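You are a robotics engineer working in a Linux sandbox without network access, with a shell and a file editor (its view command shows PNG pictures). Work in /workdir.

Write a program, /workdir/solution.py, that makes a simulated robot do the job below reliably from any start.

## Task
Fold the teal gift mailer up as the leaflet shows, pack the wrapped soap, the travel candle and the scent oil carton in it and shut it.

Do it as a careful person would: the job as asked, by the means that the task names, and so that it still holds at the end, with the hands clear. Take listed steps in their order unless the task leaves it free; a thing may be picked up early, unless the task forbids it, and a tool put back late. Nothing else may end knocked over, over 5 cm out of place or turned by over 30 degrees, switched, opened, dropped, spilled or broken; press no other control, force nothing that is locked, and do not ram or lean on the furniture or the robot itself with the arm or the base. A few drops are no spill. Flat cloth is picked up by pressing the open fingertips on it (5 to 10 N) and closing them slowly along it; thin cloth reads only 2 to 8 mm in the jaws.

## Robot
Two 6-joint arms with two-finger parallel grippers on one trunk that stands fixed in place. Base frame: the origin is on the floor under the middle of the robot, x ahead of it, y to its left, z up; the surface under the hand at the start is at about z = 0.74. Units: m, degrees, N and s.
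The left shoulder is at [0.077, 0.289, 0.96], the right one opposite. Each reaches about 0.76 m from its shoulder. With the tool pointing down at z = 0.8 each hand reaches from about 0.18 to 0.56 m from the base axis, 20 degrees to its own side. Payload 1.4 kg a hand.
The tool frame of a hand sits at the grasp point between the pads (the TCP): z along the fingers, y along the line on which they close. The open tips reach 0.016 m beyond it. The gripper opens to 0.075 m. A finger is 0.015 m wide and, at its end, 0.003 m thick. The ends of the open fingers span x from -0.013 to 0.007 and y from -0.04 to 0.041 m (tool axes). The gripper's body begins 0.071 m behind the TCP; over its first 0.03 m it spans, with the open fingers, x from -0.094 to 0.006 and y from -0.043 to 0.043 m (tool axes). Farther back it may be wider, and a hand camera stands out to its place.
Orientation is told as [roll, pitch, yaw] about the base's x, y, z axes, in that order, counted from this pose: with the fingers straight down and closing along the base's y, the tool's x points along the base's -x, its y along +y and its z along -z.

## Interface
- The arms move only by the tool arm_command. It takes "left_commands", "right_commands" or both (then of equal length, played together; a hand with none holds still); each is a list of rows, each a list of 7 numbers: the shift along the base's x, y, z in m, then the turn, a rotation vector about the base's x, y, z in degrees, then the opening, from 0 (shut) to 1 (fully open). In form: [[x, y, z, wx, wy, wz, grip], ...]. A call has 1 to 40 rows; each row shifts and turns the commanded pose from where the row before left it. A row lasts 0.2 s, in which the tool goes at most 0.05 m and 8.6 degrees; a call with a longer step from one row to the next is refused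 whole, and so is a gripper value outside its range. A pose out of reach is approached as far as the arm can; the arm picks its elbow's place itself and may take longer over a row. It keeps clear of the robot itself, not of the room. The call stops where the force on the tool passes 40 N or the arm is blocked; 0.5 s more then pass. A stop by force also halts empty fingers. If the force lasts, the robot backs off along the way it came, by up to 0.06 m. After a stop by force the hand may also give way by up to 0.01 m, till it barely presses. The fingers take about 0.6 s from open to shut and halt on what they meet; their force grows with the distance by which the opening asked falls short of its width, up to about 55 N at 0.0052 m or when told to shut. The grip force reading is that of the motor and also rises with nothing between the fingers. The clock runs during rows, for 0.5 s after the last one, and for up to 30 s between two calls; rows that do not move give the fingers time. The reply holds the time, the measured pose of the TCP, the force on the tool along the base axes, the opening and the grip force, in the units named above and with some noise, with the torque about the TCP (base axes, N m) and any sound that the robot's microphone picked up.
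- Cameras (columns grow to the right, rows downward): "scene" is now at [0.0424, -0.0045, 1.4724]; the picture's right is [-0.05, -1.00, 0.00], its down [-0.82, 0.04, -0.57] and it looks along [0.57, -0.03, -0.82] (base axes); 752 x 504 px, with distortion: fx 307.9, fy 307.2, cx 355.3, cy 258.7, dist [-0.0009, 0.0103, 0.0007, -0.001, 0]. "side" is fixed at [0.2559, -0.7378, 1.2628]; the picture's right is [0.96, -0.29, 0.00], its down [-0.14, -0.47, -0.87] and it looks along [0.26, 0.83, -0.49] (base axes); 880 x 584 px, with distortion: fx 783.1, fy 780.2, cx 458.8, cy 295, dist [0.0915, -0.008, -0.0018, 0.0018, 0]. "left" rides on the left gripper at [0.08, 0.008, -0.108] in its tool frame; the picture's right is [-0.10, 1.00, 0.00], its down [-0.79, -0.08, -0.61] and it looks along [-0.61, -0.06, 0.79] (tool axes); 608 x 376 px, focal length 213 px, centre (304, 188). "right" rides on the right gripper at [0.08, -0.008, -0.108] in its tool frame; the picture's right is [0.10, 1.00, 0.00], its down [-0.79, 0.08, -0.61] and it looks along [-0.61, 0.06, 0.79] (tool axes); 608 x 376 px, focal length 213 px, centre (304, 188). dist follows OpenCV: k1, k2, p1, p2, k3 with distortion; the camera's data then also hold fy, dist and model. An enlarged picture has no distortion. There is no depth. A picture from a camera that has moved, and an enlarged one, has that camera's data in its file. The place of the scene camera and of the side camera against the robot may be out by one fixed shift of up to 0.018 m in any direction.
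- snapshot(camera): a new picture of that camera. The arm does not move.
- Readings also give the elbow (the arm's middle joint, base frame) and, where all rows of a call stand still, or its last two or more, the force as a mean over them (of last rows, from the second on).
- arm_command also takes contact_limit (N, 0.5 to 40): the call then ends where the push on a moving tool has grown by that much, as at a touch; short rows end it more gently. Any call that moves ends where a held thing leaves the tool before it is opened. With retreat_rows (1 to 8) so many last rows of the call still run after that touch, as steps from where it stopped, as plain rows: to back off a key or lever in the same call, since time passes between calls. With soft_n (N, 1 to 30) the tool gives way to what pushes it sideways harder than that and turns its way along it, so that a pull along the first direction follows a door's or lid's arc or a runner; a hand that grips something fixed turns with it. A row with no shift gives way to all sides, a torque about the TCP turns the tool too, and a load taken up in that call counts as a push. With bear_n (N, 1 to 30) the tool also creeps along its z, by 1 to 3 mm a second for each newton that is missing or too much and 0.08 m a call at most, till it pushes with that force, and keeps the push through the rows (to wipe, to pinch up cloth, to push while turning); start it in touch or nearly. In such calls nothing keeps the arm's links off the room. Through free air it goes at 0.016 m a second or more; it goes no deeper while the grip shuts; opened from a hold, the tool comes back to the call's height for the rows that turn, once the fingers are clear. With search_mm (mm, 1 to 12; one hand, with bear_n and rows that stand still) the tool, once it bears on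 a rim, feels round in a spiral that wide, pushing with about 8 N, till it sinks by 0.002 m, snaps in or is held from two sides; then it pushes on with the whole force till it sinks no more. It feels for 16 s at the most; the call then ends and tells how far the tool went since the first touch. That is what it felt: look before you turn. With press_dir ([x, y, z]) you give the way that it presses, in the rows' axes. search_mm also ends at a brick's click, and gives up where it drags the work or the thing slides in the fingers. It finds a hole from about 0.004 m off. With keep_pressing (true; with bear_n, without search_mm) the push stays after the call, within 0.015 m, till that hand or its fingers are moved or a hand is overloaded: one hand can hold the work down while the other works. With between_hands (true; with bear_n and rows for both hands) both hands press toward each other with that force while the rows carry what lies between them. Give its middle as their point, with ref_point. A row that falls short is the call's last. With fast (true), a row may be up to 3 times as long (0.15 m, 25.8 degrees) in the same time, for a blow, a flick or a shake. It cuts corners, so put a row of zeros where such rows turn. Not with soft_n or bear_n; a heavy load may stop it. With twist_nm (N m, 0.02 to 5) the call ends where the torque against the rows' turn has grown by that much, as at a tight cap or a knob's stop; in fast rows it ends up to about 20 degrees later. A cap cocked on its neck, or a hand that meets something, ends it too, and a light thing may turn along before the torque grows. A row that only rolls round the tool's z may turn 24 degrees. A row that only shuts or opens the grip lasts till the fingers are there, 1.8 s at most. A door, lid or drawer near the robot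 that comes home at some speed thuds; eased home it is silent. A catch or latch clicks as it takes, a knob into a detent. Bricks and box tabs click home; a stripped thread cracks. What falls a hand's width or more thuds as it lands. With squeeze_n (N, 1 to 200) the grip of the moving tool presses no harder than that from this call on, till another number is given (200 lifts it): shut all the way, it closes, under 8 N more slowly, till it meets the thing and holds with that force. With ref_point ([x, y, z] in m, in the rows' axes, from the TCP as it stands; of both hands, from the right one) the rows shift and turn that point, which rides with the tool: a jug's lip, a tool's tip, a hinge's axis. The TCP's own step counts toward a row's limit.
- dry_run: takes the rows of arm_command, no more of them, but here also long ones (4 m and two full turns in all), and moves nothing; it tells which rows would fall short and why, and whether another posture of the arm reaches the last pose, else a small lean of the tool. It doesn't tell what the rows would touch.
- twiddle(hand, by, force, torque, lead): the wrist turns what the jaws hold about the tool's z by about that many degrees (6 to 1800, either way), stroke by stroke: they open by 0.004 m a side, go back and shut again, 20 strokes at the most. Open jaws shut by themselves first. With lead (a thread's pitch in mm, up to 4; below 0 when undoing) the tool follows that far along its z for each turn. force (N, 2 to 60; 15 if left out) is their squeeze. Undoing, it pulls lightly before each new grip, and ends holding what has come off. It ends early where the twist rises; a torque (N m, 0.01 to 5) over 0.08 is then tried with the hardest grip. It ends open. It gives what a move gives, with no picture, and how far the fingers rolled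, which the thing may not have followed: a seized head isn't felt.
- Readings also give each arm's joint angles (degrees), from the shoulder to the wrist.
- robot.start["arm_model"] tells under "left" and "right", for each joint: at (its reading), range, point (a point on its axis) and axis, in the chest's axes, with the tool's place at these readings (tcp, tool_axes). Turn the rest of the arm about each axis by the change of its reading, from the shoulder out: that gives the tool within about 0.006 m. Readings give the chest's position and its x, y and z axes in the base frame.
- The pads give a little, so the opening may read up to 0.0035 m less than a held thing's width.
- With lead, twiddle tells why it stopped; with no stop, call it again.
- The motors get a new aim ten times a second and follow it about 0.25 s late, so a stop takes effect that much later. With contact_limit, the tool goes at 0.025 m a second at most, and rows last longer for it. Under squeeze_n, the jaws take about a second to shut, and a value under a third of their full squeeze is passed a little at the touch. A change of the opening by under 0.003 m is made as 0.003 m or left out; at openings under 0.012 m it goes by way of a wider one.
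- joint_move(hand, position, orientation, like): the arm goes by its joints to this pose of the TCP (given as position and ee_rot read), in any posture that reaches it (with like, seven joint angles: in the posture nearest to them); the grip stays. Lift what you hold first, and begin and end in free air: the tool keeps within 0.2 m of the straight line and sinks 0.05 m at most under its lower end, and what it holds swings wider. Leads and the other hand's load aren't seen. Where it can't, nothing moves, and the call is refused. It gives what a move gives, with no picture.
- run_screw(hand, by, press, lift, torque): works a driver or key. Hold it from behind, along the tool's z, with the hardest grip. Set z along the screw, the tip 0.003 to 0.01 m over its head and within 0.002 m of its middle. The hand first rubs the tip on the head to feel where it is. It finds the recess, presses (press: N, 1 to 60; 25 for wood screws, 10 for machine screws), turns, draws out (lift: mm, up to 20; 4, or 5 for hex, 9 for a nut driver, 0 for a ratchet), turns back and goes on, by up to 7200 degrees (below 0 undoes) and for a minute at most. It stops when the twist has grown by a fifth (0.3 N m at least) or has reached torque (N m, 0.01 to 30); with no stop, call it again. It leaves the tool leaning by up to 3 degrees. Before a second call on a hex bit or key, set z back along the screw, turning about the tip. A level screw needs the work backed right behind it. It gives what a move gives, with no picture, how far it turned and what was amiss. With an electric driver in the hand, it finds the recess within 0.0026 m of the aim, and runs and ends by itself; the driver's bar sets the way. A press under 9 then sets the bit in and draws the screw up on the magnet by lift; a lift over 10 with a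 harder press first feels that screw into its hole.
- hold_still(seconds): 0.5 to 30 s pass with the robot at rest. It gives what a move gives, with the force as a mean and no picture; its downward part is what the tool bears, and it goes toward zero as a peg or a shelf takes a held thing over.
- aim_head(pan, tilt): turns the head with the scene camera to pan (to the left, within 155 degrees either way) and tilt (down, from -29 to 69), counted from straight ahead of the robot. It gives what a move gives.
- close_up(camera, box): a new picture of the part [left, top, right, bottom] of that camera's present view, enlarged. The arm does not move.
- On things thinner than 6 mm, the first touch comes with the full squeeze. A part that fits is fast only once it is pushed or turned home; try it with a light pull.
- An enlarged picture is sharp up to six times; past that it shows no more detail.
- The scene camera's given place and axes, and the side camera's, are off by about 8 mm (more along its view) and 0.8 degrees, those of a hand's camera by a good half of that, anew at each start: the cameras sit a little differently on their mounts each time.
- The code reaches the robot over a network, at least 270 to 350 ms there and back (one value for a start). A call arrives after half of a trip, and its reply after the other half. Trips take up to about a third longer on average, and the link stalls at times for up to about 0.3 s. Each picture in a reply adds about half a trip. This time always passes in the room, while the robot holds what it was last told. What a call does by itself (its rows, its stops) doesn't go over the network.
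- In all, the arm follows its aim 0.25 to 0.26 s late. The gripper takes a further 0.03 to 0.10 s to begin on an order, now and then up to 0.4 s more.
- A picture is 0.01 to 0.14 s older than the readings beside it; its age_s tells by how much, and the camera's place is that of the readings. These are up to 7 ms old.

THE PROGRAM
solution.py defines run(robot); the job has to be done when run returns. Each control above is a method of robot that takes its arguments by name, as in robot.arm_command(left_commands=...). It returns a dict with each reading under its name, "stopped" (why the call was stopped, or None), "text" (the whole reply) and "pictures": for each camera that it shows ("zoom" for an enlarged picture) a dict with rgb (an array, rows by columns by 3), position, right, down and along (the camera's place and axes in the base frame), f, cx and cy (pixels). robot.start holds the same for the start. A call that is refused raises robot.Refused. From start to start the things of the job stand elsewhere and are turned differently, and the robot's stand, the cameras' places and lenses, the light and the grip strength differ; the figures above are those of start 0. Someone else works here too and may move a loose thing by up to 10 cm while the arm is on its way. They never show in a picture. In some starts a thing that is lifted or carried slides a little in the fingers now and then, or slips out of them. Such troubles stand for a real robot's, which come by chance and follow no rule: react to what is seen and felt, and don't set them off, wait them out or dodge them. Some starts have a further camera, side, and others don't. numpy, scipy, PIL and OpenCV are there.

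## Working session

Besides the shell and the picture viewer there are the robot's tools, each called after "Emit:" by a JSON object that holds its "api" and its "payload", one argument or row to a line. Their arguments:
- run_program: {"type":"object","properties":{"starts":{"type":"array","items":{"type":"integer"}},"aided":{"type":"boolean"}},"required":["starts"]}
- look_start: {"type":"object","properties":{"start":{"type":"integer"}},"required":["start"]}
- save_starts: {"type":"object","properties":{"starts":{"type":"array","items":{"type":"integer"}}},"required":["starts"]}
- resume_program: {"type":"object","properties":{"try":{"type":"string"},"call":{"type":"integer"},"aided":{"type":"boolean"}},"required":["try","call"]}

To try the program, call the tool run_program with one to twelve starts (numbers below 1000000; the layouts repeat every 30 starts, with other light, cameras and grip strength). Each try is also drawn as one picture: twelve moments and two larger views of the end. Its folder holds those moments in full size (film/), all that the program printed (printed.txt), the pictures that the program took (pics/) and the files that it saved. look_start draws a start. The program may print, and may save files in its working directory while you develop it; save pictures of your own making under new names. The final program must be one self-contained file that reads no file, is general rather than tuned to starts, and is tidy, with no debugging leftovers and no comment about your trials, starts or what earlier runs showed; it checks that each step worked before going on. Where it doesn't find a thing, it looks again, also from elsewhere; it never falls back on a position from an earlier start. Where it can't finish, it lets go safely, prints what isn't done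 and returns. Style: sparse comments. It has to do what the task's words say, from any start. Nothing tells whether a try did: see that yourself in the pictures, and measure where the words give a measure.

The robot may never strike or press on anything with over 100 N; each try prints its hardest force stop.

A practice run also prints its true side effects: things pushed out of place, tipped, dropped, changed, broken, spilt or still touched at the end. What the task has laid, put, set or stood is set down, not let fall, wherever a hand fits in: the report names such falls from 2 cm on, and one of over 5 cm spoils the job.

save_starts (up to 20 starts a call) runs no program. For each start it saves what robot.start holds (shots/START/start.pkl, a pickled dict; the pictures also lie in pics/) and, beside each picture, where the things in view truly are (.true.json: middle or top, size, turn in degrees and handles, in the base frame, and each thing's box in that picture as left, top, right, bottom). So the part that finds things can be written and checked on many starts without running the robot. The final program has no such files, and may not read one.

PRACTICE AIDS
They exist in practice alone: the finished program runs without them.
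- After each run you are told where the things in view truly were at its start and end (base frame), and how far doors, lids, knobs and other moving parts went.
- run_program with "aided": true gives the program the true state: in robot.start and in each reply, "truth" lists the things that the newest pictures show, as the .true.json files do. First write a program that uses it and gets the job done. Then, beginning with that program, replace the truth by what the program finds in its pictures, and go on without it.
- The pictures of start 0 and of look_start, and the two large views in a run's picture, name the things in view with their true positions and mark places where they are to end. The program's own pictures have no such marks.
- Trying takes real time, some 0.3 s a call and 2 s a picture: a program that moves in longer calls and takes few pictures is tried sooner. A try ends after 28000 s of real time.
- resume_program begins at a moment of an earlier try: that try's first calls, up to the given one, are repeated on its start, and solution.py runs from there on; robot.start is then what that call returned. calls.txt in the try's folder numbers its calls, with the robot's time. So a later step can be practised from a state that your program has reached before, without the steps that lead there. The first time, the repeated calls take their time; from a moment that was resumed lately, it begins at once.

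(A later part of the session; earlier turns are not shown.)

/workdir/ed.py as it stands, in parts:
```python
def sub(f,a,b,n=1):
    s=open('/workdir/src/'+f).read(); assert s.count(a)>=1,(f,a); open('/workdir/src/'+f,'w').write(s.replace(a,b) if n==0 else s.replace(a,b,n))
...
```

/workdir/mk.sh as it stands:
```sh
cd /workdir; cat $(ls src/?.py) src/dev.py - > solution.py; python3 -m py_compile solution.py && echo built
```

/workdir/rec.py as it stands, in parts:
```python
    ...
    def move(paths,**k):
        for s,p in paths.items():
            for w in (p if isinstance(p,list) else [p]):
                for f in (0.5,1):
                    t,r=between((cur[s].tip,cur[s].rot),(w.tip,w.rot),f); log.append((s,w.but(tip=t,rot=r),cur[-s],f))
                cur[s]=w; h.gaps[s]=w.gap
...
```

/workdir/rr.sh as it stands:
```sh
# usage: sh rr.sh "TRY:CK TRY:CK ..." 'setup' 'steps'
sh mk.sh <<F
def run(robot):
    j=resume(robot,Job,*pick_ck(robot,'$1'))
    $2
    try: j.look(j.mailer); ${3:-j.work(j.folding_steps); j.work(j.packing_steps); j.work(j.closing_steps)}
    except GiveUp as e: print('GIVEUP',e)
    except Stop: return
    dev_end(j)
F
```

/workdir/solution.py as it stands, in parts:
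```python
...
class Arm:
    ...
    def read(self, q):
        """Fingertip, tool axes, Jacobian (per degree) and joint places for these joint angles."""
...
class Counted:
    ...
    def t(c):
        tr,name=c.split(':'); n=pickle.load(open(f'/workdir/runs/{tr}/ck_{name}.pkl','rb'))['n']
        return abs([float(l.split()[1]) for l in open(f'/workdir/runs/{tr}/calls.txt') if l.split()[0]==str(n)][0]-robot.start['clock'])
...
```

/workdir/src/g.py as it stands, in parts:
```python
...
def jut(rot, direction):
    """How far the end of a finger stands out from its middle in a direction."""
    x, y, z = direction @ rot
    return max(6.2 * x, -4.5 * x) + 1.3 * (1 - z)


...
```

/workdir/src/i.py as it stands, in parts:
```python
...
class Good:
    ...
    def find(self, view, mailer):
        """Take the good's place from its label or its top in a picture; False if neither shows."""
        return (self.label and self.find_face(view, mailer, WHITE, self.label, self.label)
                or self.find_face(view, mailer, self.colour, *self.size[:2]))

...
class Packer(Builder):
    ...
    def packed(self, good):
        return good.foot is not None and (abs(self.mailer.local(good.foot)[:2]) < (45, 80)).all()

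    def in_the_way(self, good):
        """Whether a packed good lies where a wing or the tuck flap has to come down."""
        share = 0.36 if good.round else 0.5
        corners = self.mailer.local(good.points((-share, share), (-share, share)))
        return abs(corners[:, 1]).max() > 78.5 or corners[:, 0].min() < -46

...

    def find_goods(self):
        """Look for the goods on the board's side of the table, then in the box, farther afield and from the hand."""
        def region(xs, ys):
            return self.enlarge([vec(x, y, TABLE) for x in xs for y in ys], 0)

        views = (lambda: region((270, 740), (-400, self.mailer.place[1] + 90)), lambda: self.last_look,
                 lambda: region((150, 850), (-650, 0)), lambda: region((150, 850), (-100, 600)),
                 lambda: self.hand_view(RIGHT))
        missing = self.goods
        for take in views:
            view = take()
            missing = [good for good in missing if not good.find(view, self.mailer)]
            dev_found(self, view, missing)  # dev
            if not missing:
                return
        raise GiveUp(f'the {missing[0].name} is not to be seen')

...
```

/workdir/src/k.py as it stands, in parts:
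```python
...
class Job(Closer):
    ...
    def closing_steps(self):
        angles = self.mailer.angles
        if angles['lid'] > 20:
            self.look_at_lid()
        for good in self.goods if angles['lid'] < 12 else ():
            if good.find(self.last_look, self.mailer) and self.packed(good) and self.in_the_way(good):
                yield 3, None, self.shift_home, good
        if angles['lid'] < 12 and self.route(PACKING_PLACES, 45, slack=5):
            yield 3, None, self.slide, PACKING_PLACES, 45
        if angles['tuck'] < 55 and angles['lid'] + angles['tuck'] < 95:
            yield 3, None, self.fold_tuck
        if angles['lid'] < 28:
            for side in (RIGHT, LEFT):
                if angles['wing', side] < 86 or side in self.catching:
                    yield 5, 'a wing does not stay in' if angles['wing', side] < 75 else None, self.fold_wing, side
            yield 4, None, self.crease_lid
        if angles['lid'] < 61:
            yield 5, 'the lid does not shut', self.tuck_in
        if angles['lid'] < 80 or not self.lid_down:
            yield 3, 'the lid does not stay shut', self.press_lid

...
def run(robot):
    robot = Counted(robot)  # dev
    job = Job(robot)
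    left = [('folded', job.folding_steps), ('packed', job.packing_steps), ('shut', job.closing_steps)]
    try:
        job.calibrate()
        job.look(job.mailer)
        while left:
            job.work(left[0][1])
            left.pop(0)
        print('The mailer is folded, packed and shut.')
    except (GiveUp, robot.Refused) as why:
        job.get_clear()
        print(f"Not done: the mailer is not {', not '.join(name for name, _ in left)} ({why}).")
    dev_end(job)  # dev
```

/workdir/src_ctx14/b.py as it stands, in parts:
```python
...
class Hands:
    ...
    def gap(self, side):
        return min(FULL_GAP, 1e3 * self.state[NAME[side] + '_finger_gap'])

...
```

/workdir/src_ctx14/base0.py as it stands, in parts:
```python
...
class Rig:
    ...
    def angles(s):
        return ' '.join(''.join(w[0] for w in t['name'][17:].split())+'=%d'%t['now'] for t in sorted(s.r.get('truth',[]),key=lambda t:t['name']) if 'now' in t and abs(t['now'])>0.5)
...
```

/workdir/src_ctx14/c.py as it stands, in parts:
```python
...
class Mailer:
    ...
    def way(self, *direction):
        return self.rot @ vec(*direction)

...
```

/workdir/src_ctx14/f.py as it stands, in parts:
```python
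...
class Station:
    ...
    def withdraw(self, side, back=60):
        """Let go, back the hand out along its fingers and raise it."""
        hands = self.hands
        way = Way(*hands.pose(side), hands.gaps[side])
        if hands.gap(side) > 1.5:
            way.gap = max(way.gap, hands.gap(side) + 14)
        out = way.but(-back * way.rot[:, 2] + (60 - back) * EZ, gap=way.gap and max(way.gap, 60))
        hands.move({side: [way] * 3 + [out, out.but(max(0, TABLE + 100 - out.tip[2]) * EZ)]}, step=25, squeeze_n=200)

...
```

```bash
cd /workdir && sh rr.sh "082_start117:roll_side1 082_start110:roll_side1 082_start107:roll_side1" "f=Job.flatten_wing; Job.flatten_wing=lambda j,s:(f(j,s),probe(j,s,j.astride(s,j.wall_lean(s),32,21),j.mailer.way(0,-1,0)))" </dev/null
```

```text
built
```

Emit:
{"api": "resume_program", "payload": {
  "try": "082_start117",
  "call": 238,
  "aided": true
}}

```text
start 117: the program ran to its end; ended at 1039 s after 233 calls; force stops 1, the hardest at 40 N; side effects: none; picture: runs/084_start117/film.png
truly, at the start (base frame, m): teal gift mailer middle [0.414, 0.242, 0.741], turned -69.0 degrees; wrapped soap middle [0.487, -0.105, 0.759], turned -62.0 degrees; teal gift mailer inside top [0.417, 0.243, 0.743], turned -69.0 degrees; travel candle middle [0.57, -0.071, 0.761], turned -65.0 degrees; scent oil carton middle [0.645, -0.029, 0.761], turned -70.0 degrees; teal gift mailer front wall middle [0.338, 0.213, 0.741], turned to 0.0 degrees (shut 90.0, open 0.0); teal gift mailer right front ear middle [0.379, 0.107, 0.741], turned to -0.0 degrees (shut 90.0, open 0.0); teal gift mailer left front ear middle [0.298, 0.319, 0.741], turned to -0.0 degrees (shut 90.0, open 0.0); teal gift mailer right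 outer wall middle [0.457, 0.128, 0.741], turned to -0.0 degrees (shut 90.0, open 0.0); teal gift mailer right wall top middle [0.468, 0.1, 0.741], turned to 0.0 degrees (shut 90.0, open 0.0); teal gift mailer right inner wall middle [0.479, 0.071, 0.741], turned to 0.0 degrees (shut 90.0, open 0.0); teal gift mailer left outer wall middle [0.371, 0.355, 0.741], turned to -0.0 degrees (shut 90.0, open 0.0); teal gift mailer back wall middle [0.49, 0.271, 0.741], turned to -0.0 degrees (shut 90.0, open 0.0); teal gift mailer left wall top middle [0.36, 0.383, 0.741], turned to 0.0 degrees (shut 90.0, open 0.0); teal gift mailer right back ear middle [0.529, 0.164, 0.741], turned to 0.0 degrees (shut 90.0, open 0.0); teal gift mailer left inner wall middle [0.349, 0.412, 0.741], turned to 0.0 degrees (shut 90.0, open 0.0)
truly, at the end (base frame, m): teal gift mailer middle [0.408, 0.088, 0.741], turned -85.0 degrees; wrapped soap middle [0.41, 0.044, 0.753], turned -175.0 degrees; teal gift mailer inside top [0.412, 0.089, 0.743], turned -85.0 degrees; travel candle middle [0.428, 0.101, 0.755], turned -87.0 degrees; scent oil carton middle [0.401, 0.143, 0.755], turned -174.0 degrees; teal gift mailer left wall top middle [0.401, 0.178, 0.797], turned to 81.9 degrees (shut 90.0, open 0.0); teal gift mailer left front ear middle [0.37, 0.176, 0.768], turned to 89.5 degrees (shut 90.0, open 0.0); teal gift mailer left outer wall middle [0.4, 0.182, 0.769], turned to 89.5 degrees (shut 90.0, open 0.0); teal gift mailer left inner wall middle [0.401, 0.175, 0.77], turned to 97.2 degrees (shut 90.0, open 0.0); teal gift mailer left lid wing middle [0.402, 0.168, 0.774], turned to 95.4 degrees (shut 90.0, open 0.0); teal gift mailer left back ear middle [0.43, 0.181, 0.767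], turned to 89.5 degrees (shut 90.0, open 0.0); teal gift mailer front wall middle [0.354, 0.084, 0.769], turned to 89.3 degrees (shut 90.0, open 0.0); teal gift mailer tuck flap middle [0.357, 0.084, 0.768], turned to 88.0 degrees (shut 90.0, open 0.0); teal gift mailer lid middle [0.409, 0.089, 0.794], turned to 91.5 degrees (shut 90.0, open 0.0); teal gift mailer back wall middle [0.462, 0.093, 0.769], turned to 91.0 degrees (shut 90.0, open 0.0)
truly, parts that move: teal gift mailer front wall turns from 90 (shut) to 0 (open) degrees: 0 at the start, 0 to 89.5 on the way, 89.3 at the end; teal gift mailer right front ear turns from 90 (shut) to 0 (open) degrees: -0 at the start, -0 to 90 on the way, 89.5 at the end; teal gift mailer left front ear turns from 90 (shut) to 0 (open) degrees: -0 at the start, -0 to 90 on the way, 89.5 at the end; teal gift mailer right outer wall turns from 90 (shut) to 0 (open) degrees: -0 at the start, -0 to 90.4 on the way, 89.5 at the end; teal gift mailer right wall top turns from 90 (shut) to 0 (open) degrees: 0 at the start, 0 to 94 on the way, 92.7 at the end; teal gift mailer right inner wall turns from 90 (shut) to 0 (open) degrees: 0 at the start, 0 to 100.7 on the way, 86.6 at the end; teal gift mailer left outer wall turns from 90 (shut) to 0 (open) degrees: -0 at the start, -0 to 90.5 on the way, 89.5 at the end; teal gift mailer back wall turns from 90 (shut) to 0 (open) degrees: -0 at the start, -0 to 91.4 on the way, 91 at the end
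ook 327 [431.2  99.6   1.8] 0.76/241  | off [14.2 16.6 -0.2] 
  goods [18. 13.  2.]/90 err[-1. -1. -0.] [ -4. -44.   2.]/0 err[-0.  0. -0.] [-5. 55.  2.]/2 err[-1. -1. -0.]
== fold_tuck1 call 328 t=784
  landed -1.1 l:[-11.  87.  64.] F[ 2.2 -2.1 -5.1] |  |  
  bearing l:[-10.  85.  65.] F[  0.5  -0.4 -18.4] |  |  
  astride 2.2 r:[ 58. -25. 168.] F[-0.2 -0.5  1. ] l:[-10.  85.  62.] F[  0.5  -0.4 -18.3] |  | [418.  82.   1.] 
  tuck 2.2 r:[116. -28. 140.] F[ 4.3  1.8 -2.8] | back=85 lid=-32 tuck=120 Lbaea=90 | [418.  82.   1.] 
  eased r:[ 78. -26. 163.] F[-1.5 -1.   0.6] | back=89 lid=-14 tuck=64 | [419.  82.   1.] 
  look 345 [432.7  98.5   1.5] 0.78/318 lid=-13 tuck=64 Rwi=3 | off [13.7 16.5  0.5] 
== fold_wing-1 call 345 t=822
  peak r:[ 70. -49. 103.] F[ 1.   0.  -0.8] l:[-12.  89.  39.] F[ -0.1   0.3 -14.1] | lid=-22 Rwi=170 | [419.  84.   2.] 
  ! 374 arm_command stopped in row 2 (left hand): the force on the tool passed its limit at 40 N (the readings are from after the stop); the commanded pose is now the measured one []
  look 377 [423.2 106.2   6. ] 0.73/307 Rwi=91 | off [14.2 16.2 -0. ] 
== fold_wing1 call 377 t=876
  peak l:[ 75.  50. 106.] F[-0.7  1.2 -0.1] r:[-18. -89.  38.] F[ -1.2  -0.4 -13.1] | back=87 lid=-24 Lto=82 Lin=97 Lwi=172 Rwi=92 | [410.  89.   6.] 
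  look 408 [422.1 104.6   5.2] 0.72/307 Lwi=95 | off [14.1 16.6  0.2] 
== crease_lid1 call 408 t=929
  landed 0.4 r:[-11. -88.  61.] F[ 0.8  1.  -1.9] | back=89 lid=-14 Lwi=96 |  
  bearing r:[-10. -87.  61.] F[ -0.8  -0.7 -20.4] | Rou=90 |  
  look 435 [421.7 104.6   5.3] 0.56/151 lid=73 tuck=49 | off [13.7 16.6  0.3] lid 73!=42 tuck 49!=64
  lid 43.8 66.4
== tuck_in1 call 439 t=984
  landed 1.1 r:[-11. -87.  62.] F[ 0.7  0.9 -1.7] | back=91 lid=42 Rto=83 Rin=96 |  
  bearing r:[-10. -85.  61.] F[ -0.9  -1.  -19.9] | Rto=93 Rin=87 |  
  over (72, 4, 14) l:[-42. -18.  67.] F[-2.2  1.9  0.4] r:[-10. -86.  61.] F[ -0.9  -0.9 -20.1] | back=89 lid=82 tuck=96 | [408.  88.   5.] 
  over (75, 4.5, -10) l:[-42. -17.  74.] F[-1.2  0.9 -0.7] r:[-10. -86.  61.] F[ -0.9  -0.9 -20. ] | back=91 lid=84 tuck=95 | [408.  88.   5.] 
  pressed 1.3 l:[-44. -19.  65.] F[ -0.6  -0.8 -17.4] r:[-10. -86.  61.] F[ -0.9  -1.  -20. ] | lid=92 tuck=88 | [408.  88.   5.] 
  look 467 [422.4 104.6   5.1] 0.46/137 lid=90 tuck=88 | off [14.4 16.6  0.1] 
  lid 88.3 99
== end call 471 t=1039
END front=89 back=91 lid=92 tuck=88 Lfrea=90 Lbaea=90 Lou=90 Lto=82 Lin=97 Lwi=95 Rfrea=90 Rbaea=90 Rou=90 Rto=93 Rin=87 Rwi=92
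```

```bash
cd /workdir && sed -n '1,/== packtrav/p' runs/084_start117/printed.txt | cut -c1-330; grep -n '^13[3-9] ' runs/084_start117/calls.txt | head -3; sed -n '368,378p' runs/084_start117/calls.txt
```

```text
  look 239 [432.2 105.8   2.8] 0.89/320 front=88 back=87 lid=3 Lfrea=87 Lbaea=92 Lto=5 Lin=11 Lwi=12 Rfrea=90 Rbaea=90 Rou=90 Rto=80 Rin=100 | off [14.2 15.8 -0.2] Lto 5!=0 Lin 11!=14
== roll_side1 call 239 t=0
  wing l:[ 79. 117. 116.] F[ 2.2 -1.2 -1.2] | front=89 back=86 lid=-7 Lfrea=86 Lbaea=92 Lin=14 Lwi=-18 Rfrea=90 Rbaea=90 Rou=90 Rto=79 Rin=100 | [418.  90.   3.] 
PROBE every row is in reach
   table 1.6
  under l:[ -1. 204.   3.] F[ 1.1 -2.5 -2.1] | back=88 lid=-1 Lwi=-2 |  
  rolled l:[-3. 88. 53.] F[-0.6  0.8 -2.4] | Lfrea=90 Lou=90 Lto=88 Lin=32 | [418.  89.   3.] 
  bent l:[-2. 83. 44.] F[ 0.4  0.7 -2.3] | Lbaea=89 Lou=88 Lto=98 | [418.  89.   3.] 
  down 1.0 31.8 l:[ 3. 78. 24.] F[ 0.5 -0.  -2.3] | Lou=89 Lin=51 | [418.  89.   3.] 
  pinched 8.7 l:[ 3. 90. 23.] F[ 0.1 -0.1 -1.7] | Lou=90 Lto=73 Lin=107 | [419.  89.   2.] 
  tilt 0 8.9 l:[ 3. 85. 24.] F[ -0.    0.6 -16.5] |  | [416.  87.   2.] 
  ! 266 arm_command None ['heard: click, click']
  tilt 9 11.5 l:[ 2. 84. 23.] F[ -0.7   6.9 -11.9] | Lto=82 Lin=99 | [416.  87.   1.] 
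  look 270 [431.   99.6   1.8] 0.82/260 lid=0 Lfrea=90 Lou=90 Lto=80 Lin=100 Lwi=-2 | off [14.  16.6 -0.2] 
  goods [ 148. -159.    9.]/-67 err[ 0. -0.  0.] [  62. -190.    9.]/-64 err[-1. -0.  0.] [ 223. -119.    9.]/-72 err[-1.  1.  0.]
== packtravelca1 call 271 t=657
133:133 318.9 s arm_command
134:134 322.6 s arm_command
135:135 322.9 s close_up
368 860.7 s arm_command
369 862.0 s arm_command
370 863.0 s arm_command
371 864.2 s arm_command
372 864.5 s close_up
373 869.4 s arm_command
374 870.5 s arm_command
375 872.7 s arm_command
376 876.0 s arm_command
377 876.4 s close_up
378 881.9 s arm_command
```

```bash
cd /workdir && python3 - <<'E'
from ed import *
sub('f.py',"""        if hands.gap(side) > 1.5:
            way.gap""","""        if hands.gap(side) > 1.5:
            hands.move({side: way}, step=15)
            way.gap""")
E
sh rr.sh "082_start110:fold_wing2 082_start118:fold_wing-1" "pass" </dev/null
```

```text
built
```

Emit:
{"api": "resume_program", "payload": {
  "try": "082_start110",
  "call": 471,
  "aided": true
}}

```text
start 110: the program ran to its end; ended at 1401 s after 156 calls; force stops 0; side effects: none; picture: runs/085_start110/film.png
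truly, at the start (base frame, m): teal gift mailer middle [0.504, 0.196, 0.741], turned -102.0 degrees; wrapped soap middle [0.586, -0.151, 0.759], turned 107.0 degrees; teal gift mailer inside top [0.508, 0.195, 0.743], turned -102.0 degrees; travel candle middle [0.498, -0.168, 0.761], turned 104.0 degrees; scent oil carton middle [0.417, -0.195, 0.761], turned 99.0 degrees; teal gift mailer right front ear middle [0.403, 0.101, 0.741], turned to -0.0 degrees (shut 90.0, open 0.0); teal gift mailer front wall middle [0.425, 0.213, 0.741], turned to 0.0 degrees (shut 90.0, open 0.0); teal gift mailer right outer wall middle [0.48, 0.078, 0.741], turned to -0.0 degrees (shut 90.0, open 0.0); teal gift mailer right wall top middle [0.474, 0.047, 0.741], turned to 0.0 degrees (shut 90.0, open 0.0); teal gift mailer right inner wall middle [0.468, 0.018, 0.741], turned to 0.0 degrees (shut 90.0, open 0.0); teal gift mailer left front ear middle [0.449, 0.324, 0.741], turned to -0.0 degrees (shut 90.0, open 0.0); teal gift mailer right back ear middle [0.56, 0.069, 0.741], turned to 0.0 degrees (shut 90.0, open 0.0); teal gift mailer back wall middle [0.584, 0.18, 0.741], turned to -0.0 degrees (shut 90.0, open 0.0); teal gift mailer left outer wall middle [0.529, 0.315, 0.741], turned to -0.0 degrees (shut 90.0, open 0.0); teal gift mailer left wall top middle [0.535, 0.345, 0.741], turned to 0.0 degrees (shut 90.0, open 0.0); teal gift mailer left inner wall middle [0.541, 0.375, 0.741], turned to 0.0 degrees (shut 90.0, open 0.0)
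truly, at the end (base frame, m): teal gift mailer middle [0.422, 0.049, 0.741], turned -89.0 degrees; wrapped soap middle [0.421, -0.009, 0.753], turned -180.0 degrees; teal gift mailer inside top [0.426, 0.049, 0.743], turned -89.0 degrees; travel candle middle [0.439, 0.041, 0.755], turned 86.0 degrees; scent oil carton middle [0.411, 0.096, 0.755], turned 7.0 degrees; teal gift mailer left front ear middle [0.39, 0.139, 0.768], turned to 89.5 degrees (shut 90.0, open 0.0); teal gift mailer left wall top middle [0.42, 0.139, 0.796], turned to 93.1 degrees (shut 90.0, open 0.0); teal gift mailer left lid wing middle [0.418, 0.132, 0.791], turned to 88.4 degrees (shut 90.0, open 0.0); teal gift mailer left outer wall middle [0.42, 0.143, 0.769], turned to 89.5 degrees (shut 90.0, open 0.0); gift goods board middle [0.499, -0.172, 0.744], turned 104.0 degrees; teal gift mailer left inner wall middle [0.42, 0.136, 0.769], turned to 86.2 degrees (shut 90.0, open 0.0); teal gift mailer left back ear middle [0.451, 0.14, 0.768], turned to 89.5 degrees (shut 90.0, open 0.0); teal gift mailer right front ear middle [0.393, -0.041, 0.768], turned to 89.5 degrees (shut 90.0, open 0.0); teal gift mailer right wall top middle [0.423, -0.041, 0.797], turned to 87.7 degrees (shut 90.0, open 0.0); teal gift mailer right outer wall middle [0.423, -0.044, 0.769], turned to 89.5 degrees (shut 90.0, open 0.0); teal gift mailer right lid wing middle [0.42, -0.032, 0.791], turned to 92.0 degrees (shut 90.0, open 0.0)
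truly, parts that move: teal gift mailer right front ear turns from 90 (shut) to 0 (open) degrees: -0 at the start, -38.3 to 165 on the way, 89.5 at the end; teal gift mailer front wall turns from 90 (shut) to 0 (open) degrees: 0 at the start, 0 to 150 on the way, 89.6 at the end; teal gift mailer right outer wall turns from 90 (shut) to 0 (open) degrees: -0 at the start, -0.1 to 90.5 on the way, 89.5 at the end; teal gift mailer right wall top turns from 90 (shut) to 0 (open) degrees: 0 at the start, 0 to 96.9 on the way, 87.7 at the end; teal gift mailer right inner wall turns from 90 (shut) to 0 (open) degrees: 0 at the start, 0 to 110.4 on the way, 91.6 at the end; teal gift mailer left front ear turns from 90 (shut) to 0 (open) degrees: -0 at the start, -38.3 to 151.6 on the way, 89.5 at the end; teal gift mailer right back ear turns from 90 (shut) to 0 (open) degrees: 0 at the start, -27.2 to 161.6 on the way, 89.5 at the end; teal gift mailer back wall turns from 90 (shut) to 0 (open) degrees: -0 at the start, -0 to 148.6 on the way, 90 at the end
to 80!=93 Lin 100!=86 Rto 80!=88
== fold_wing1 call 506 t=1160
  peak l:[ 70.  51. 108.] F[ 1.3 -0.7 -0.9] r:[-18. -89.  40.] F[ -0.5  -0.3 -14. ] | lid=-24 Lwi=160 | [422.  50.   1.] 
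  look 530 [432.3  45.4   1. ] 0.71/291 lid=-14 Lwi=86 | off [10.3 -4.6 -0. ] Lto 80!=93 Lin 100!=86 Rto 80!=88
== crease_lid1 call 530 t=1208
  landed 0.2 r:[-10. -88.  60.] F[ 0.7  0.9 -1.6] | back=89 lid=-16 Lwi=86 Rto=88 |  
  bearing r:[-10. -87.  59.] F[ -1.4  -1.2 -19.5] |  |  
  look 556 [432.5  45.3   1.1] 0.51/165 lid=48 tuck=-36 | off [11.5 -3.7  0.1] tuck -36!=66 Lto 80!=93 Lin 100!=86 Rto 80!=88
  lid 45.4 66.8
== tuck_in1 call 560 t=1265
  landed 0.6 r:[-11. -87.  61.] F[ 0.8  1.2 -2. ] | back=91 lid=43 |  
  bearing r:[-10. -88.  61.] F[ -0.9  -0.5 -20.7] |  |  
  over (72, 4, 14) l:[-35. -24.  76.] F[-2.6  1.9 -1.3] r:[-10. -88.  61.] F[ -0.9  -0.5 -20.7] | lid=74 tuck=101 Lwi=88 | [422.  49.   1.] 
  over (75, 4.5, -10) l:[-33. -24.  83.] F[-2.4  1.6 -2.4] r:[-10. -88.  61.] F[ -0.8  -0.4 -20.8] |  | [422.  49.   1.] 
  pressed 18.7 l:[-35. -26.  83.] F[ -0.5  -2.7 -21.8] r:[-10. -88.  61.] F[ -0.9  -0.6 -20.6] |  | [422.  49.   1.] 
  look 586 [432.7  45.    0.9] 0.39/116 lid=90 tuck=88 | off [10.7 -4.  -0.1] Lto 80!=93 Lin 100!=86 Rto 80!=88
  look 588 [432.5  45.    0.8] 0.40/152 lid=37 tuck=75 | off [10.5 -4.  -0.2] Lto 80!=93 Lin 100!=86 Rto 80!=88
  look 590 [432.3  45.    0.9] 0.47/167 lid=85 tuck=-42 | off [10.3 -4.  -0.1] Lto 80!=93 Lin 100!=86 Rto 80!=88
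  lid 77.0 88
== press_lid1 call 594 t=1325
  pressed 19.3 l:[-45. -21.  83.] F[  0.1  -4.2 -24.2] r:[-191. -462.  179.] F[0.2 0.  0.8] | lid=75 tuck=100 | [422.  49.   1.] 
  look 601 [431.9  45.    0.8] 0.46/137 lid=90 tuck=88 | off [ 9.9 -4.  -0.2] Lto 80!=93 Lin 100!=86 Rto 80!=88
  lid 77.3 92
== press_lid2 call 605 t=1350
  pressed 18.7 l:[-44. -18.  83.] F[ -0.1  -4.7 -24.6] r:[-190. -461.  181.] F[ 0.1 -0.1 -0.5] |  | [422.  49.   1.] 
  look 612 [431.7  44.9   0.8] 0.47/139  | off [ 9.7 -4.1 -0.2] Lto 80!=93 Lin 100!=86 Rto 80!=88
  lid 77.4 92
== press_lid3 call 616 t=1376
  pressed 19.1 l:[-44. -20.  83.] F[ -0.2  -4.2 -24.4] r:[-189. -461.  180.] F[ 0.1 -0.  -0.2] | back=90 | [422.  49.   1.] 
  look 623 [431.8  44.9   0.8] 0.50/148  | off [ 9.8 -4.1 -0.2] Lto 80!=93 Lin 100!=86 Rto 80!=88
  lid 77.0 92
GIVEUP the lid does not stay shut
== end call 627 t=1401
END front=90 back=90 lid=75 tuck=100 Lfrea=90 Lbaea=90 Lou=90 Lto=93 Lin=86 Lwi=88 Rfrea=90 Rbaea=90 Rou=90 Rto=88 Rin=92 Rwi=92
```

```bash
cd /workdir && sed -n '1,/== fold_wing1/p' runs/085_start110/printed.txt | cut -c1-200; ls runs | tail -3
```

```text
  look 472 [426.7  53.3   4.7] 0.71/287 front=88 back=88 lid=-8 tuck=64 Lfrea=90 Lbaea=90 Lou=90 Lto=80 Lin=100 Lwi=37 Rfrea=90 Rbaea=90 Rou=90 Rto=80 Rin=100 Rwi=91 | off [10.7 -3.7 -0.3] Lto 80!=93 
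== slide1 call 472 t=0
   route [426.7  53.3   4.7] [436.  44.   0.] 2
  look 481 [432.8  48.    1.5] 0.72/292  | off [10.8 -4.  -0.5] Lto 80!=93 Lin 100!=86 Rto 80!=89
  goods [ 16. -12.   2.]/86 err[-1.  0. -0.] [ -3. -60.   2.]/-0 err[-1.  1. -0.] [-8. 47.  2.]/6 err[ 1. -0. -0.]
== shift_homewrappeds1 call 482 t=1095
  on top r:[ -6. -57.  29.] F[-0.8 -0.4 -3.6] | front=90 back=90 lid=-12 tuck=66 Lfrea=90 Lbaea=90 Lou=90 Lto=93 Lin=86 Lwi=36 Rfrea=90 Rbaea=90 Rou=90 Rto=89 Rin=91 Rwi=92 |  
  drawn r:[ -8. -48.  29.] F[-0.5  1.9 -4.3] |  |  
  look 490 [432.9  48.    1.5] 0.71/291  | off [10.9 -4.  -0.5] Lto 80!=93 Lin 100!=86 Rto 80!=88
== shift_homewrappeds2 call 490 t=1117
  on top r:[ -5. -57.  29.] F[-0.8 -0.3 -3.3] |  |  
  drawn r:[ -9. -48.  29.] F[-0.7  1.8 -4.1] |  |  
  look 498 [432.9  48.1   1.5] 0.73/297  | off [10.9 -3.9 -0.5] Lto 80!=93 Lin 100!=86 Rto 80!=88
== shift_homewrappeds3 call 498 t=1138
  on top r:[ -7. -56.  29.] F[-0.4 -0.3 -4. ] |  |  
  drawn r:[-10. -48.  29.] F[-0.2  1.6 -4.2] |  |  
  look 506 [432.9  48.    1.5] 0.72/294  | off [10.9 -4.  -0.5] Lto 80!=93 Lin 100!=86 Rto 80!=88
== fold_wing1 call 506 t=1160
083_start117
084_start117
085_start110
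```

```bash
cd /workdir
python3 - <<'E'
from ed import *
s=open('src/i.py').read(); a=s.index("    def in_the_way(self"); b=s.index("    def find_goods(self"); open('src/i.py','w').write(s[:a]+s[b:])
sub('k.py',"""        for good in self.goods if angles['lid'] < 12 else ():
            if good.find(self.last_look, self.mailer) and self.packed(good) and self.in_the_way(good):
                yield 3, None, self.shift_home, good
""","")
E
sh fin.sh; wc solution.py; grep -n 'say(\|tr(\|trace(\|dev_\|truth\|open(\|pickle\|Counted' solution.py; awk 'length>125{print FILENAME":"FNR": "length}' solution.py
cat > lint.py <<'E'
import ast,re,builtins,symtable
src=open('solution.py').read(); T=ast.parse(src)
words=re.findall(r'\w+',src)
for n in ast.walk(T):
    if isinstance(n,(ast.FunctionDef,ast.ClassDef)) and words.count(n.name)<2 and not n.name.startswith('__') and n.name!='run': print('unused def',n.name)
    if isinstance(n,ast.FunctionDef):
        st={x.id for x in ast.walk(n) if isinstance(x,ast.Name) and isinstance(x.ctx,ast.Store)}|{a.arg for a in n.args.args}
        ld={x.id for x in ast.walk(n) if isinstance(x,ast.Name) and isinstance(x.ctx,ast.Load)}
        if st-ld-{'_','self'}: print('unused local',n.name,st-ld-{'_','self'})
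top=symtable.symtable(src,'s','exec'); G={s.get_name() for s in top.get_symbols() if s.is_assigned() or s.is_imported() or s.is_namespace()}
for g in G:
    if words.count(g)<2 and g!='run': print('unused global',g)
def walk(t):
    for s in t.get_symbols():
        if s.is_global() and s.is_referenced() and s.get_name() not in G and not hasattr(builtins,s.get_name()): print('undefined',s.get_name(),t.get_name())
    for c in t.get_children(): walk(c)
walk(top)
A={n.attr for n in ast.walk(T) if isinstance(n,ast.Attribute) and isinstance(n.ctx,ast.Store)}-{n.attr for n in ast.walk(T) if isinstance(n,ast.Attribute) and isinstance(n.ctx,ast.Load)}
print('attrs only stored',A)
E
python3 lint.py
```

```text
final built
  1983  12606 101409 solution.py
201:        self.clicks += str(reply.get('heard')).count('click')
solution.py:1176: 129
solution.py:1536: 128
solution.py:1619: 128
solution.py:1720: 127
solution.py:1779: 129
solution.py:1846: 129
unused local jut {'y'}
attrs only stored set()
```

```bash
cd /workdir && cat src/d.py src/e.py
```

```text
# ---------------------------------------------------------------- pictures

MAP_CORNER, CELL = vec(-300, -700), 4
RIM = 3.5  # how thick a cut edge of the card looks


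class View:
    """A picture with its camera."""

    def __init__(self, picture):
        self.rgb = picture['rgb'].astype('float32')
        self.rot = Rotation.from_matrix(np.c_[picture['right'], picture['down'], picture['along']]).as_matrix()
        self.eye = 1e3 * np.array(picture['position'])
        self.f, self.centre = picture['f'], vec(picture['cx'], picture['cy'])
        self.size = vec(*self.rgb.shape[1::-1])
        red, green, blue = self.colours = cv2.GaussianBlur(self.rgb, (0, 0), 0.8).transpose(2, 0, 1)
        wood = (red > green) & (green > 1.1 * blue) & (red > np.percentile(red, 70))
        # This mix of colours is zero both on the table and on the card's dark cut edges.
        self.card = green - red * (np.median(green[wood] / red[wood]) if wood.sum() > 100 else 0.82)
        shaded = self.card > 0.38 * green + 2
        self.teal = (shaded | ((green + blue) / 2 - red > 0.2 * green + 3)) & (green > 0.8 * blue)

    def tint(self):
        """Red over green, green over blue and brightness: as logarithms, and against those of the table."""
        red, green, blue = self.colours + 2
        tint = np.log(np.stack([red / green, green / blue, green], -1))
        wood = (red > green) & (green > 1.1 * blue) & (red < 250)
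        return tint - np.median(tint[wood & (red >= np.median(red[wood]))], 0) if wood.any() else tint

    def rays(self, pixels):
        """A point on the line of sight of each pixel."""
        return self.eye + np.c_[pixels - self.centre, np.full(len(pixels), self.f)] @ self.rot.T

    def project(self, points):
        seen = (points - self.eye) @ self.rot
        return self.centre + self.f * seen[..., :2] / np.maximum(seen[..., 2:], 1e-3)

    def shows(self, pixels, border=3):
        return ((pixels > border) & (pixels < self.size - 1 - border)).all(-1)

    def from_above(self, image, height=TABLE):
        """An image in this view as a map of a level plane: rows run along x, columns along y."""
        x, y = np.meshgrid(*(np.arange(a, a + 1400, CELL) for a in MAP_CORNER), indexing='ij')
        grid = self.project(np.stack([x, y, np.full(x.shape, height)], -1)).astype('float32')
        return cv2.remap(image.astype('float32'), grid, None, cv2.INTER_LINEAR)

    def onto(self, points, height=TABLE):
        """Where on a level plane these points seem to be."""
        return self.eye + (points - self.eye) * (height - self.eye[2]) / (points[..., 2:] - self.eye[2])


def filled(polygons, size):
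    image = np.zeros(size, 'uint8')
    for corners in polygons:
        cv2.fillPoly(image, [np.round(16 * corners).astype('int32')], 1, shift=4)
    return image


def silhouette(mailer, view):
    return filled([view.project(c) for c in mailer.corners() if ((c - view.eye) @ view.rot[:, 2]).min() > 15],
                  view.teal.shape)


def sample(image, pixels, order=1):
    return map_coordinates(image, [pixels[..., 1], pixels[..., 0]], order=order, mode='nearest')


def first_hits(frames, eye, points):
    """For the rays from the eye through the points: how far along (1 at the point) each panel is met."""
    hits = np.full((len(PANELS), len(points)), np.inf)
    for row, (name, panel) in zip(hits, PANELS.items()):
        rot, shift = frames[name]
        origin, rays = (eye - shift) @ rot, (points - eye) @ rot
        share = (CARD / 2 - origin[2]) / np.where(abs(rays[:, 2]) < 1e-9, 1e-9, rays[:, 2])
        inside = ((origin[:2] + share[:, None] * rays[:, :2]) @ panel.normals.T < panel.limits).all(1)
        row[inside & (share > 0)] = share[inside & (share > 0)]
    return hits


def outline_marks(mailer, view):
    """Points on those panel edges that should show, with the direction off the card in the picture."""
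    frames, order = mailer.frames(), list(PANELS)
    points, outs, faces, cuts, owners = [], [], [], [], []
    for name in mailer.exposed():
        (rot, shift), marks = frames[name], PANELS[name].marks
        middle = marks[:, :3] @ rot.T + shift
        face = np.sign((view.eye - middle) @ rot[:, 2])[:, None] * rot[:, 2]
        points.append(middle + face * CARD / 2)
        outs.append(marks[:, 3:6] @ rot.T)
        faces.append(face)
        cuts.append(marks[:, 6] > 0)
        owners.append(np.full(len(marks), order.index(name)))
    points, outs, faces, cuts, owners = map(np.concatenate, (points, outs, faces, cuts, owners))
    pixels = view.project(points)
    along = view.project(points + 0.1 * np.cross(faces, outs)) - pixels
    normals = along[:, ::-1] * [1, -1] / (np.linalg.norm(along, axis=1)[:, None] + 1e-12)
    spread = ((view.project(points + 0.1 * outs) - pixels) * normals).sum(1) * 10
    normals *= np.sign(spread)[:, None]
    far = points - RIM * faces
    rim = cuts & (((view.project(far) - pixels) * normals).sum(1) > 0.85)
    depth = (points - view.eye) @ view.rot[:, 2]
    hidden = first_hits(frames, view.eye, points)
    hidden[owners, np.arange(len(points))] = np.inf
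    seen = view.shows(pixels) & (depth > 30) & (hidden.min(0) > 1 - 1 / np.maximum(depth, 1))
    aside = normals @ view.rot.T[:2] * np.maximum(2.5, 2 * depth / view.f)[:, None]
    before, beyond, behind = np.isfinite(first_hits(
        frames, view.eye, np.vstack([points - aside, points + aside, far + aside]))).any(0).reshape(3, -1)
    # The card's colour ends at the table, and on both sides of the brown rim of a cut edge.
    near = seen & ((abs(spread) * depth / view.f > 0.12) & (rim | ~beyond) | rim & before)
    behind &= seen & rim
    points = np.vstack([points[near], far[behind]])
    return points, view.project(points), np.vstack([normals[near], -normals[behind]]), np.r_[owners[near], owners[behind]]


def edge_strength(view, pixels, normals, offsets):
    """How sharply the card ends at each offset (in pixels, half a pixel apart) from each mark."""
    steps = np.arange(offsets[0] - 1.5, offsets[-1] + 1.1, 0.5)
    places = pixels[:, None] + steps[:, None] * normals[:, None]
    card = sample(view.card, places)
    return (card[:, 1:-4] - card[:, 5:]) / (abs(card[:, :-5]) + 15) * sample(view.teal, places[:, :-5], 0), card


def match_edges(view, pixels, normals, reach):
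    """For each mark, how far off the card's edge is found, and whether it is found at all."""
    offsets = np.arange(-reach - 0.5, reach + 0.6, 0.5)
    strength, card = edge_strength(view, pixels, normals, offsets)
    drop = (card[:, 1:-4] - card[:, 5:]) * (strength > 0.1)
    best = np.argmax(drop * np.exp(-0.4 * (offsets / reach) ** 2), 1)
    found = (best > 0) & (best < len(offsets) - 1)
    rows, best = np.arange(len(best)), np.clip(best, 1, len(offsets) - 2)
    a, b, c = (drop[rows, best + k] for k in (-1, 0, 1))
    fine = np.clip(0.5 * (a - c) / np.minimum(a - 2 * b + c, -1e-6), -1, 1)
    return offsets[best] + 0.5 * fine, found & (strength[rows, best] > 0.14)


def fit_edges(mailer, view, reaches, camera=None, place=None, creases=None):
    """Draw the model onto the card's edges. The arguments give the leeway of the camera (degrees, mm),
    of the mailer's place and of the creases. Returns the share and the number of marks that fit."""
    creases, order = creases or {}, list(PANELS)
    leeway = np.r_[np.repeat(camera or (), 3), place or (), list(creases.values())]
    moved = np.zeros(len(leeway))
    for reach in reaches:
        points, pixels, normals, owners = outline_marks(mailer, view)
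        if len(points) < 10:
            return 0.0, 0
        misses, found = match_edges(view, pixels, normals, reach)
        seen = (points - view.eye) @ view.rot
        pull = np.c_[normals, -(normals * seen[:, :2]).sum(1) / seen[:, 2]] * view.f / seen[:, 2:] @ view.rot.T
        columns, frames = [], mailer.frames()
        if camera:
            columns += [*-np.radians(np.cross(points - view.eye, pull)).T, *-pull.T]
        if place:
            columns += [*pull.T[:2], np.radians(np.cross(points - mailer.at(0, 0, 0), pull)[:, 2])]
        for name in creases:
            (rot, shift), panel = frames[name], PANELS[name]
            lever = np.cross(points - (rot @ panel.crease + shift), pull) @ rot @ panel.axis
            columns.append(np.radians(lever) * np.isin(owners, [order.index(n) for n in carried_by(name)]))
        jacobian, step = np.array(columns).T, np.zeros(len(leeway))
        prior = (max(0.7, reach / 3) / leeway) ** 2
        for _ in range(5):
            weights = found / (1 + ((misses - jacobian @ step) / max(0.6, reach / 5)) ** 2)
            step = np.linalg.solve(jacobian.T @ (jacobian * weights[:, None]) + np.diag(prior),
                                   jacobian.T @ (weights * misses) - prior * moved)
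        good = found & (abs(misses - jacobian @ step) < 1.2)
        moved += step
        if camera:
            view.rot, view.eye, step = from_rotvec(step[:3]) @ view.rot, view.eye + step[3:6], step[6:]
        if place:
            mailer.place, step = mailer.place + step[:3], step[3:]
        for name, change in zip(creases, step):
            mailer.angles[name] = min(mailer.angles[name] + change, MOST.get(name, 130))
    return good.mean(), int(good.sum())


def agreement(mailer, view):
    """How well the model explains a picture, and which panels have edges that are not where they should be."""
    _, pixels, normals, owners = outline_marks(mailer, view)
    misses, found = match_edges(view, pixels, normals, 2)
    good = found & (abs(misses) < 1.5)
    area = (silhouette(mailer, view) != view.teal).sum() * (np.linalg.norm(mailer.at(0, 0, 0) - view.eye) / view.f) ** 2
    amiss = [name for i, name in enumerate(PANELS) if good[owners == i].sum() < max(
        0.6 * (owners == i).sum(), 5 * (name[0] in ('wing', 'front ear', 'back ear')))]
    return good.sum() - 0.5 * (~good).sum() - area / 40, amiss


def read_creases(mailer, view, creases):
    """Fit the mailer's place and creases to a picture, searching for panels that are not where expected."""
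    def settled(start, reaches, names):
        fit_edges(start, view, reaches, place=(3, 3, 1.5), creases={name: 8 for name in names})
        return start

    def merit(m):
        return agreement(m, view)[0] - sum(min(abs(m.angles[n] - expected[n]), 60) for n in creases) / 10

    expected, shifted = mailer.angles, find_mailer(view, mailer, range(-9, 10, 3), 45)[0]
    mailer = max((settled(m.folded({}), [14, 9, 5, 3, 2], creases) for m in (mailer, shifted)), key=merit)
    for name in creases:
        group = [n for n in carried_by(name) if n in creases]
        if set(agreement(mailer, view)[1]) & set(carried_by(name)):
            starts = [{name: angle} for angle in range(-30 * (len(group) == 1), MOST.get(name, 121), 12)]
            if name[0] == 'outer':
                starts += [{(n, name[1]): k * angle for n, angle in ROLL.items()} for k in np.arange(0, 1.01, 0.1)]
            mailer = max([mailer] + [settled(mailer.folded(s), [14, 7, 3], group) for s in starts], key=merit)
    return settled(mailer, [4, 2, 2], creases)


def read_lid(mailer, view):
    """The angles of lid and tuck flap in a hand's picture from aside."""
    def settled(lid, tuck):
        shape, seen = mailer.folded({'lid': lid, 'tuck': tuck}), copy.copy(view)
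        fit_edges(shape, seen, [10, 8, 5, 3, 2], camera=(0.7, 3), creases={'lid': 3, **({'tuck': 8} if tuck < 80 else {})})
        return agreement(shape, seen)[0], shape.angles['lid'], shape.angles['tuck']

    starts = [(90, 88), (84, 92), (77, 99), (70, 107)] + [(lid, 60) for lid in range(6, 75, 8)]
    return max(settled(*start) for start in starts)[1:]


def find_mailer(view, mailer, turns, reach):
    """The rough place of the mailer in its present shape, and how well that shape fits there."""
    teal, best = view.from_above(view.teal), (-1, None)
    cells = MAP_CORNER + CELL * (np.indices(np.array(teal.shape) - 160).transpose(1, 2, 0) + 80)
    near = (np.linalg.norm(cells - mailer.place[:2], axis=2) < reach).astype('uint8')
    for change in turns:
        turned = Mailer(mailer.place + change * EZ, mailer.angles)
        shape = filled([(view.onto(c) - turned.at(0, 0, 0))[:, 1::-1] / CELL + 80 for c in turned.corners()], (161, 161))
        weights = ((2.0 * shape - cv2.dilate(shape, np.ones((11, 11)))) / shape.sum()).astype('float32')
        _, score, _, (column, row) = cv2.minMaxLoc(cv2.matchTemplate(teal, weights, cv2.TM_CCORR), near)
        best = max(best, (score, (*cells[row, column], wrap(turned.place[2]))))
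    return Mailer(best[1], mailer.angles), best[0]


class Table:
    """Where the table's front edge is, and how much bare table there is around each point."""

    def __init__(self, view, mailer):
        rgb = cv2.GaussianBlur(view.from_above(view.rgb), (0, 0), 0.7) + 1
        own = cv2.dilate(view.from_above(silhouette(mailer, view)), np.ones((5, 5))) > 0.1
        near = cv2.dilate(own.astype('uint8'), np.ones((41, 41))) > 0
        ratio = np.log(rgb / np.median(rgb[near & ~own & (rgb[..., 0] > 1.35 * rgb[..., 2])], 0))
        bare = own | (np.ptp(ratio, axis=2) < 0.22) & (ratio.mean(2) > -0.5)
        bare = cv2.morphologyEx(bare.astype('uint8'), cv2.MORPH_CLOSE, np.ones((3, 3)))
        row, column = ((mailer.place[:2] - MAP_CORNER) / CELL).astype(int)
        edge = row - np.argmax(bare[row::-1, max(0, column - 70):column + 50].mean(1) < 0.45)
        bare[:edge + 7] = 1
        self.edge = MAP_CORNER[0] + CELL * edge
        self.room = CELL * cv2.distanceTransform(bare, cv2.DIST_L2, 5)

    def clearance(self, points):
        return sample(self.room, (points[:, 1::-1] - MAP_CORNER[::-1]) / CELL).min()


def slide_onto_card(mailer, view, reach=60):
    """Turn a camera that is some degrees out till the model roughly covers the card in its picture."""
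    shape = silhouette(mailer, view)
    lit = view.rgb.max(2) > 0.4 * np.percentile(view.rgb, 80)
    evidence = np.pad(np.where(view.teal, 1, -1.0 * lit).astype('float32'), reach)
    spot = cv2.minMaxLoc(cv2.matchTemplate(evidence, shape.astype('float32') - 0.5, cv2.TM_CCORR))[3]
    right, down = np.degrees((vec(*spot) - reach) / view.f)
    view.rot = view.rot @ from_rotvec([down, -right, 0])


def find_fingertip(rgb, pixel, reach=26):
    """The top of the dark finger whose tip is expected near this pixel."""
    left, top = np.round(pixel - reach).astype(int)
    patch = cv2.resize(rgb[top:top + 2 * reach + 12, left:left + 2 * reach].max(2), None, fx=4, fy=4)
    dark = patch < (np.percentile(patch[-40:], 8) + np.median(patch[:40])) / 2
    count, labels, stats, _ = cv2.connectedComponentsWithStats(dark.astype('uint8'))
    if count < 2:
        return None
    rows, columns = np.nonzero(labels == 1 + np.argmax(stats[1:, 4]))
    near = rows < rows.min() + 6
    if rows.min() == 0 or np.ptp(columns[near]) > 40:
        return None
    return vec(left, top) + (vec(columns[near].mean(), rows.min() - 0.5) + 0.5) / 4 - 0.5


# ---------------------------------------------------------------- calibration

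FINGER_CORNER = vec(6.5, 2.0, 16) - TIP  # the corner of a finger that its camera sees uppermost


class Sighting:
    """One picture of the flat blank from a hand, with the arm's readings."""

    def __init__(self, picture, q, reading, gap):
        self.view, self.q, self.gap = View(picture), q, gap
        tip, rot = reading
        self.lens = rot.T @ self.view.rot, (self.view.eye - tip) @ rot

    def mount(self, arm):
        return self.lens[0] @ from_rotvec(arm.lens_turn), self.lens[1] + arm.lens_shift

    def expected(self, arm):
        (tip, rot, _, _), (lens_rot, lens_at) = arm.true(self.q), self.mount(arm)
        return rot @ lens_rot, tip + rot @ lens_at

    def fingertip(self, arm, sign):
        lens_rot, lens_at = self.mount(arm)
        seen = (FINGER_CORNER * [1, sign, 1] + sign * self.gap / 2 * EY - lens_at) @ lens_rot
        return self.view.centre + self.view.f * seen[:2] / seen[2]

    def misfit(self, arm):
        rot, eye = self.expected(arm)
        tip_in_camera = -self.lens[1] @ self.lens[0]
        return np.r_[to_rotvec(self.view.rot @ rot.T) / 0.15,
                     (self.view.eye - eye + (self.view.rot - rot) @ tip_in_camera) / 0.7]


def fit_arm(arm, sightings, fingertips=()):
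    """Joint offsets, base shift and camera mount that explain the pictures. Returns the misfit of each."""
    leeway = np.r_[1.5, 0.7, 0.7, 3, 3, 3, [15] * 3, [0.5] * 3, [5] * 3]

    def misfits(x):
        arm.offsets, arm.shift, arm.lens_turn, arm.lens_shift = np.split(x * leeway, [6, 9, 12])
        return np.concatenate([s.misfit(arm) for s in sightings] + [x] + [
            (s.fingertip(arm, sign) - pixel) / 0.3 for s, sign, pixel in fingertips])

    x = np.r_[arm.offsets, arm.shift, arm.lens_turn, arm.lens_shift] / leeway
    for tolerance in (1e3, 10, 3, 3):
        errors = misfits(x)
        jacobian = np.array([(misfits(x + 1e-4 * e) - errors) / 1e-4 for e in np.eye(len(x))]).T
        weights = (1 + (errors / tolerance) ** 2) ** -0.5
        x = x - np.linalg.lstsq(jacobian * weights[:, None], errors * weights, rcond=None)[0]
    misfits(x)
    return [abs(s.misfit(arm)).max() for s in sightings]


def find_fingertips(arm, sightings):
    found = []
    for signs, group in (((0,), [s for s in sightings if s.gap < 3]), (SIDES, [s for s in sightings if s.gap > 70])):
        if len(group) > 1:
            rgb = np.max([s.view.rgb for s in group], 0)
            found += [(group[0], sign, find_fingertip(rgb, group[0].fingertip(arm, sign))) for sign in signs]
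    return [f for f in found if f[2] is not None]


def locate_camera(arm, sighting, mailer, rough):
    """Find the hand's camera against the blank; False if the picture does not tell."""
    view = sighting.view
    view.rot, view.eye = sighting.expected(arm)
    if rough:
        slide_onto_card(mailer, view)
    share, count = fit_edges(mailer, view, [20, 20, 16, 12, 8, 6, 4, 3, 2, 2], camera=(3, 15))
    return share > 0.4 and count > 90
```

```bash
cd /workdir && python3 - <<'E'
from ed import *
sub('g.py',"""    x, y, z = direction @ rot
    return max(6.2""","""    x, _, z = direction @ rot
    return max(6.2""")
sub('k.py',"    except (GiveUp, robot.Refused) as why:\n","    except Exception as why:\n")
E
sh fin.sh; awk 'length>120{print FNR": "$0}' solution.py
```

```text
final built
250:             rows += [(leg, {s: (lines[s][k + 1], np.clip(ways[s].gap, 0, FULL_GAP)) for s in paths}) for k in range(count)]
541:     return points, view.project(points), np.vstack([normals[near], -normals[behind]]), np.r_[owners[near], owners[behind]]
640:         fit_edges(shape, seen, [10, 8, 5, 3, 2], camera=(0.7, 3), creases={'lid': 3, **({'tuck': 8} if tuck < 80 else {})})
654:         shape = filled([(view.onto(c) - turned.at(0, 0, 0))[:, 1::-1] / CELL + 80 for c in turned.corners()], (161, 161))
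1130:         self.hands.move({s: [b.but(force=b.force + (0.42 * force + 2) * unit(b.tip - a.tip)) for a, b in zip(path, path[1:])]
1176:     return {(name, side): angle for name, angle in {**ROLL, 'front ear': 90, 'back ear': 90}.items()} | {'front': 88, 'back': 88}
1342:         rot = m.rot @ posture(np.interp(angle, (55, 110), (15, lean)), side * np.interp(angle, (55, 110, 170), (45, 25, 0)))
1431:             way = behind(m.folded({('outer', side): wall}), ('outer', side), (0, 136 * side), rot, 2 * (not clear), 0, clear)
1436:         self.hands.move({side: [start] + [at(a, 47, np.interp(a, (60, 90), (75, 62))) for a in np.linspace(first, 90, 5)]
1502:         return np.array([self.foot + turn(EZ, self.heading) @ (self.size * [x, y, height]) for x in along for y in across])
1536:         flanks = [self.points(np.linspace(-0.25, 0.25, 9), side * np.linspace(0.15, 0.35, 5), not self.round) for side in SIDES]
1592:         return [(self.bearing(good) + swing, lean, 0) for lean in good.leans for swing in (0, 30, -30, 60, -60, 90, -90)]
1619:             hook = Way(good.foot + (good.size[1] / 2 + beyond + 5) * along + (good.size[2] - depth) * EZ, rot, good.size[0] / 2)
1622:         above, hook, end = ways(self.easiest(RIGHT, [(d, lean) for d in (14, 11) for lean in (25, 33, 40, 46, 51)], ways))
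1708: TUCKING = [(50, 80, 25, 16, 1.0, 0.5), (52, 92, 28, 12, 1.9, 0.8), (53, 102, 30, 7, 2.8, 1.0), (55, 110, 31, 2, 3.1, 1.1),
1709:            (59, 112, 33, 0, 2.9, 1.4), (64, 112, 35, 0, 2.6, 1.7), (68, 110, 35, 0, 2.4, 2.0), (71, 107, 33, 0, 2.0, 2.2)]
1720:         aim = way = pressing(m.at(*spot), self.stance(side, [(back, 30 * side) for back in (28, 36)], spot[:2], force + 2, 57))
1766:                    key=lambda option: min(*map(self.hands.arms[option[0]].margin, ways(option[1])), 20 - abs(option[1]) / 6))
1779:         side, aside = self.best_hand((30, 42, 54), lambda a: [self.on_tuck(lid, rest, a), self.on_tuck(back, peak, a, push=160)])
1809:         """Bend the lid well down with the tuck flap still outside. It comes back half way, and is pliant from then on."""
1821:         self.hands.move({LEFT: [at(lid, 42) for lid in (62, 48, 34, 22)] + [at(22).but(70 * EZ, force=0 * EZ)]}, step=15)
1846:         ways = [self.over_corner(*step).but(m.way(self.nudge * (step[1] > 100), 0, 0)) for step in TUCKING if step[1] > rest + 4]
1908:                 yield (2, None, self.fold_ears, side) if least > 70 else (5, 'an ear does not stay in', self.fold_ears, side)
```

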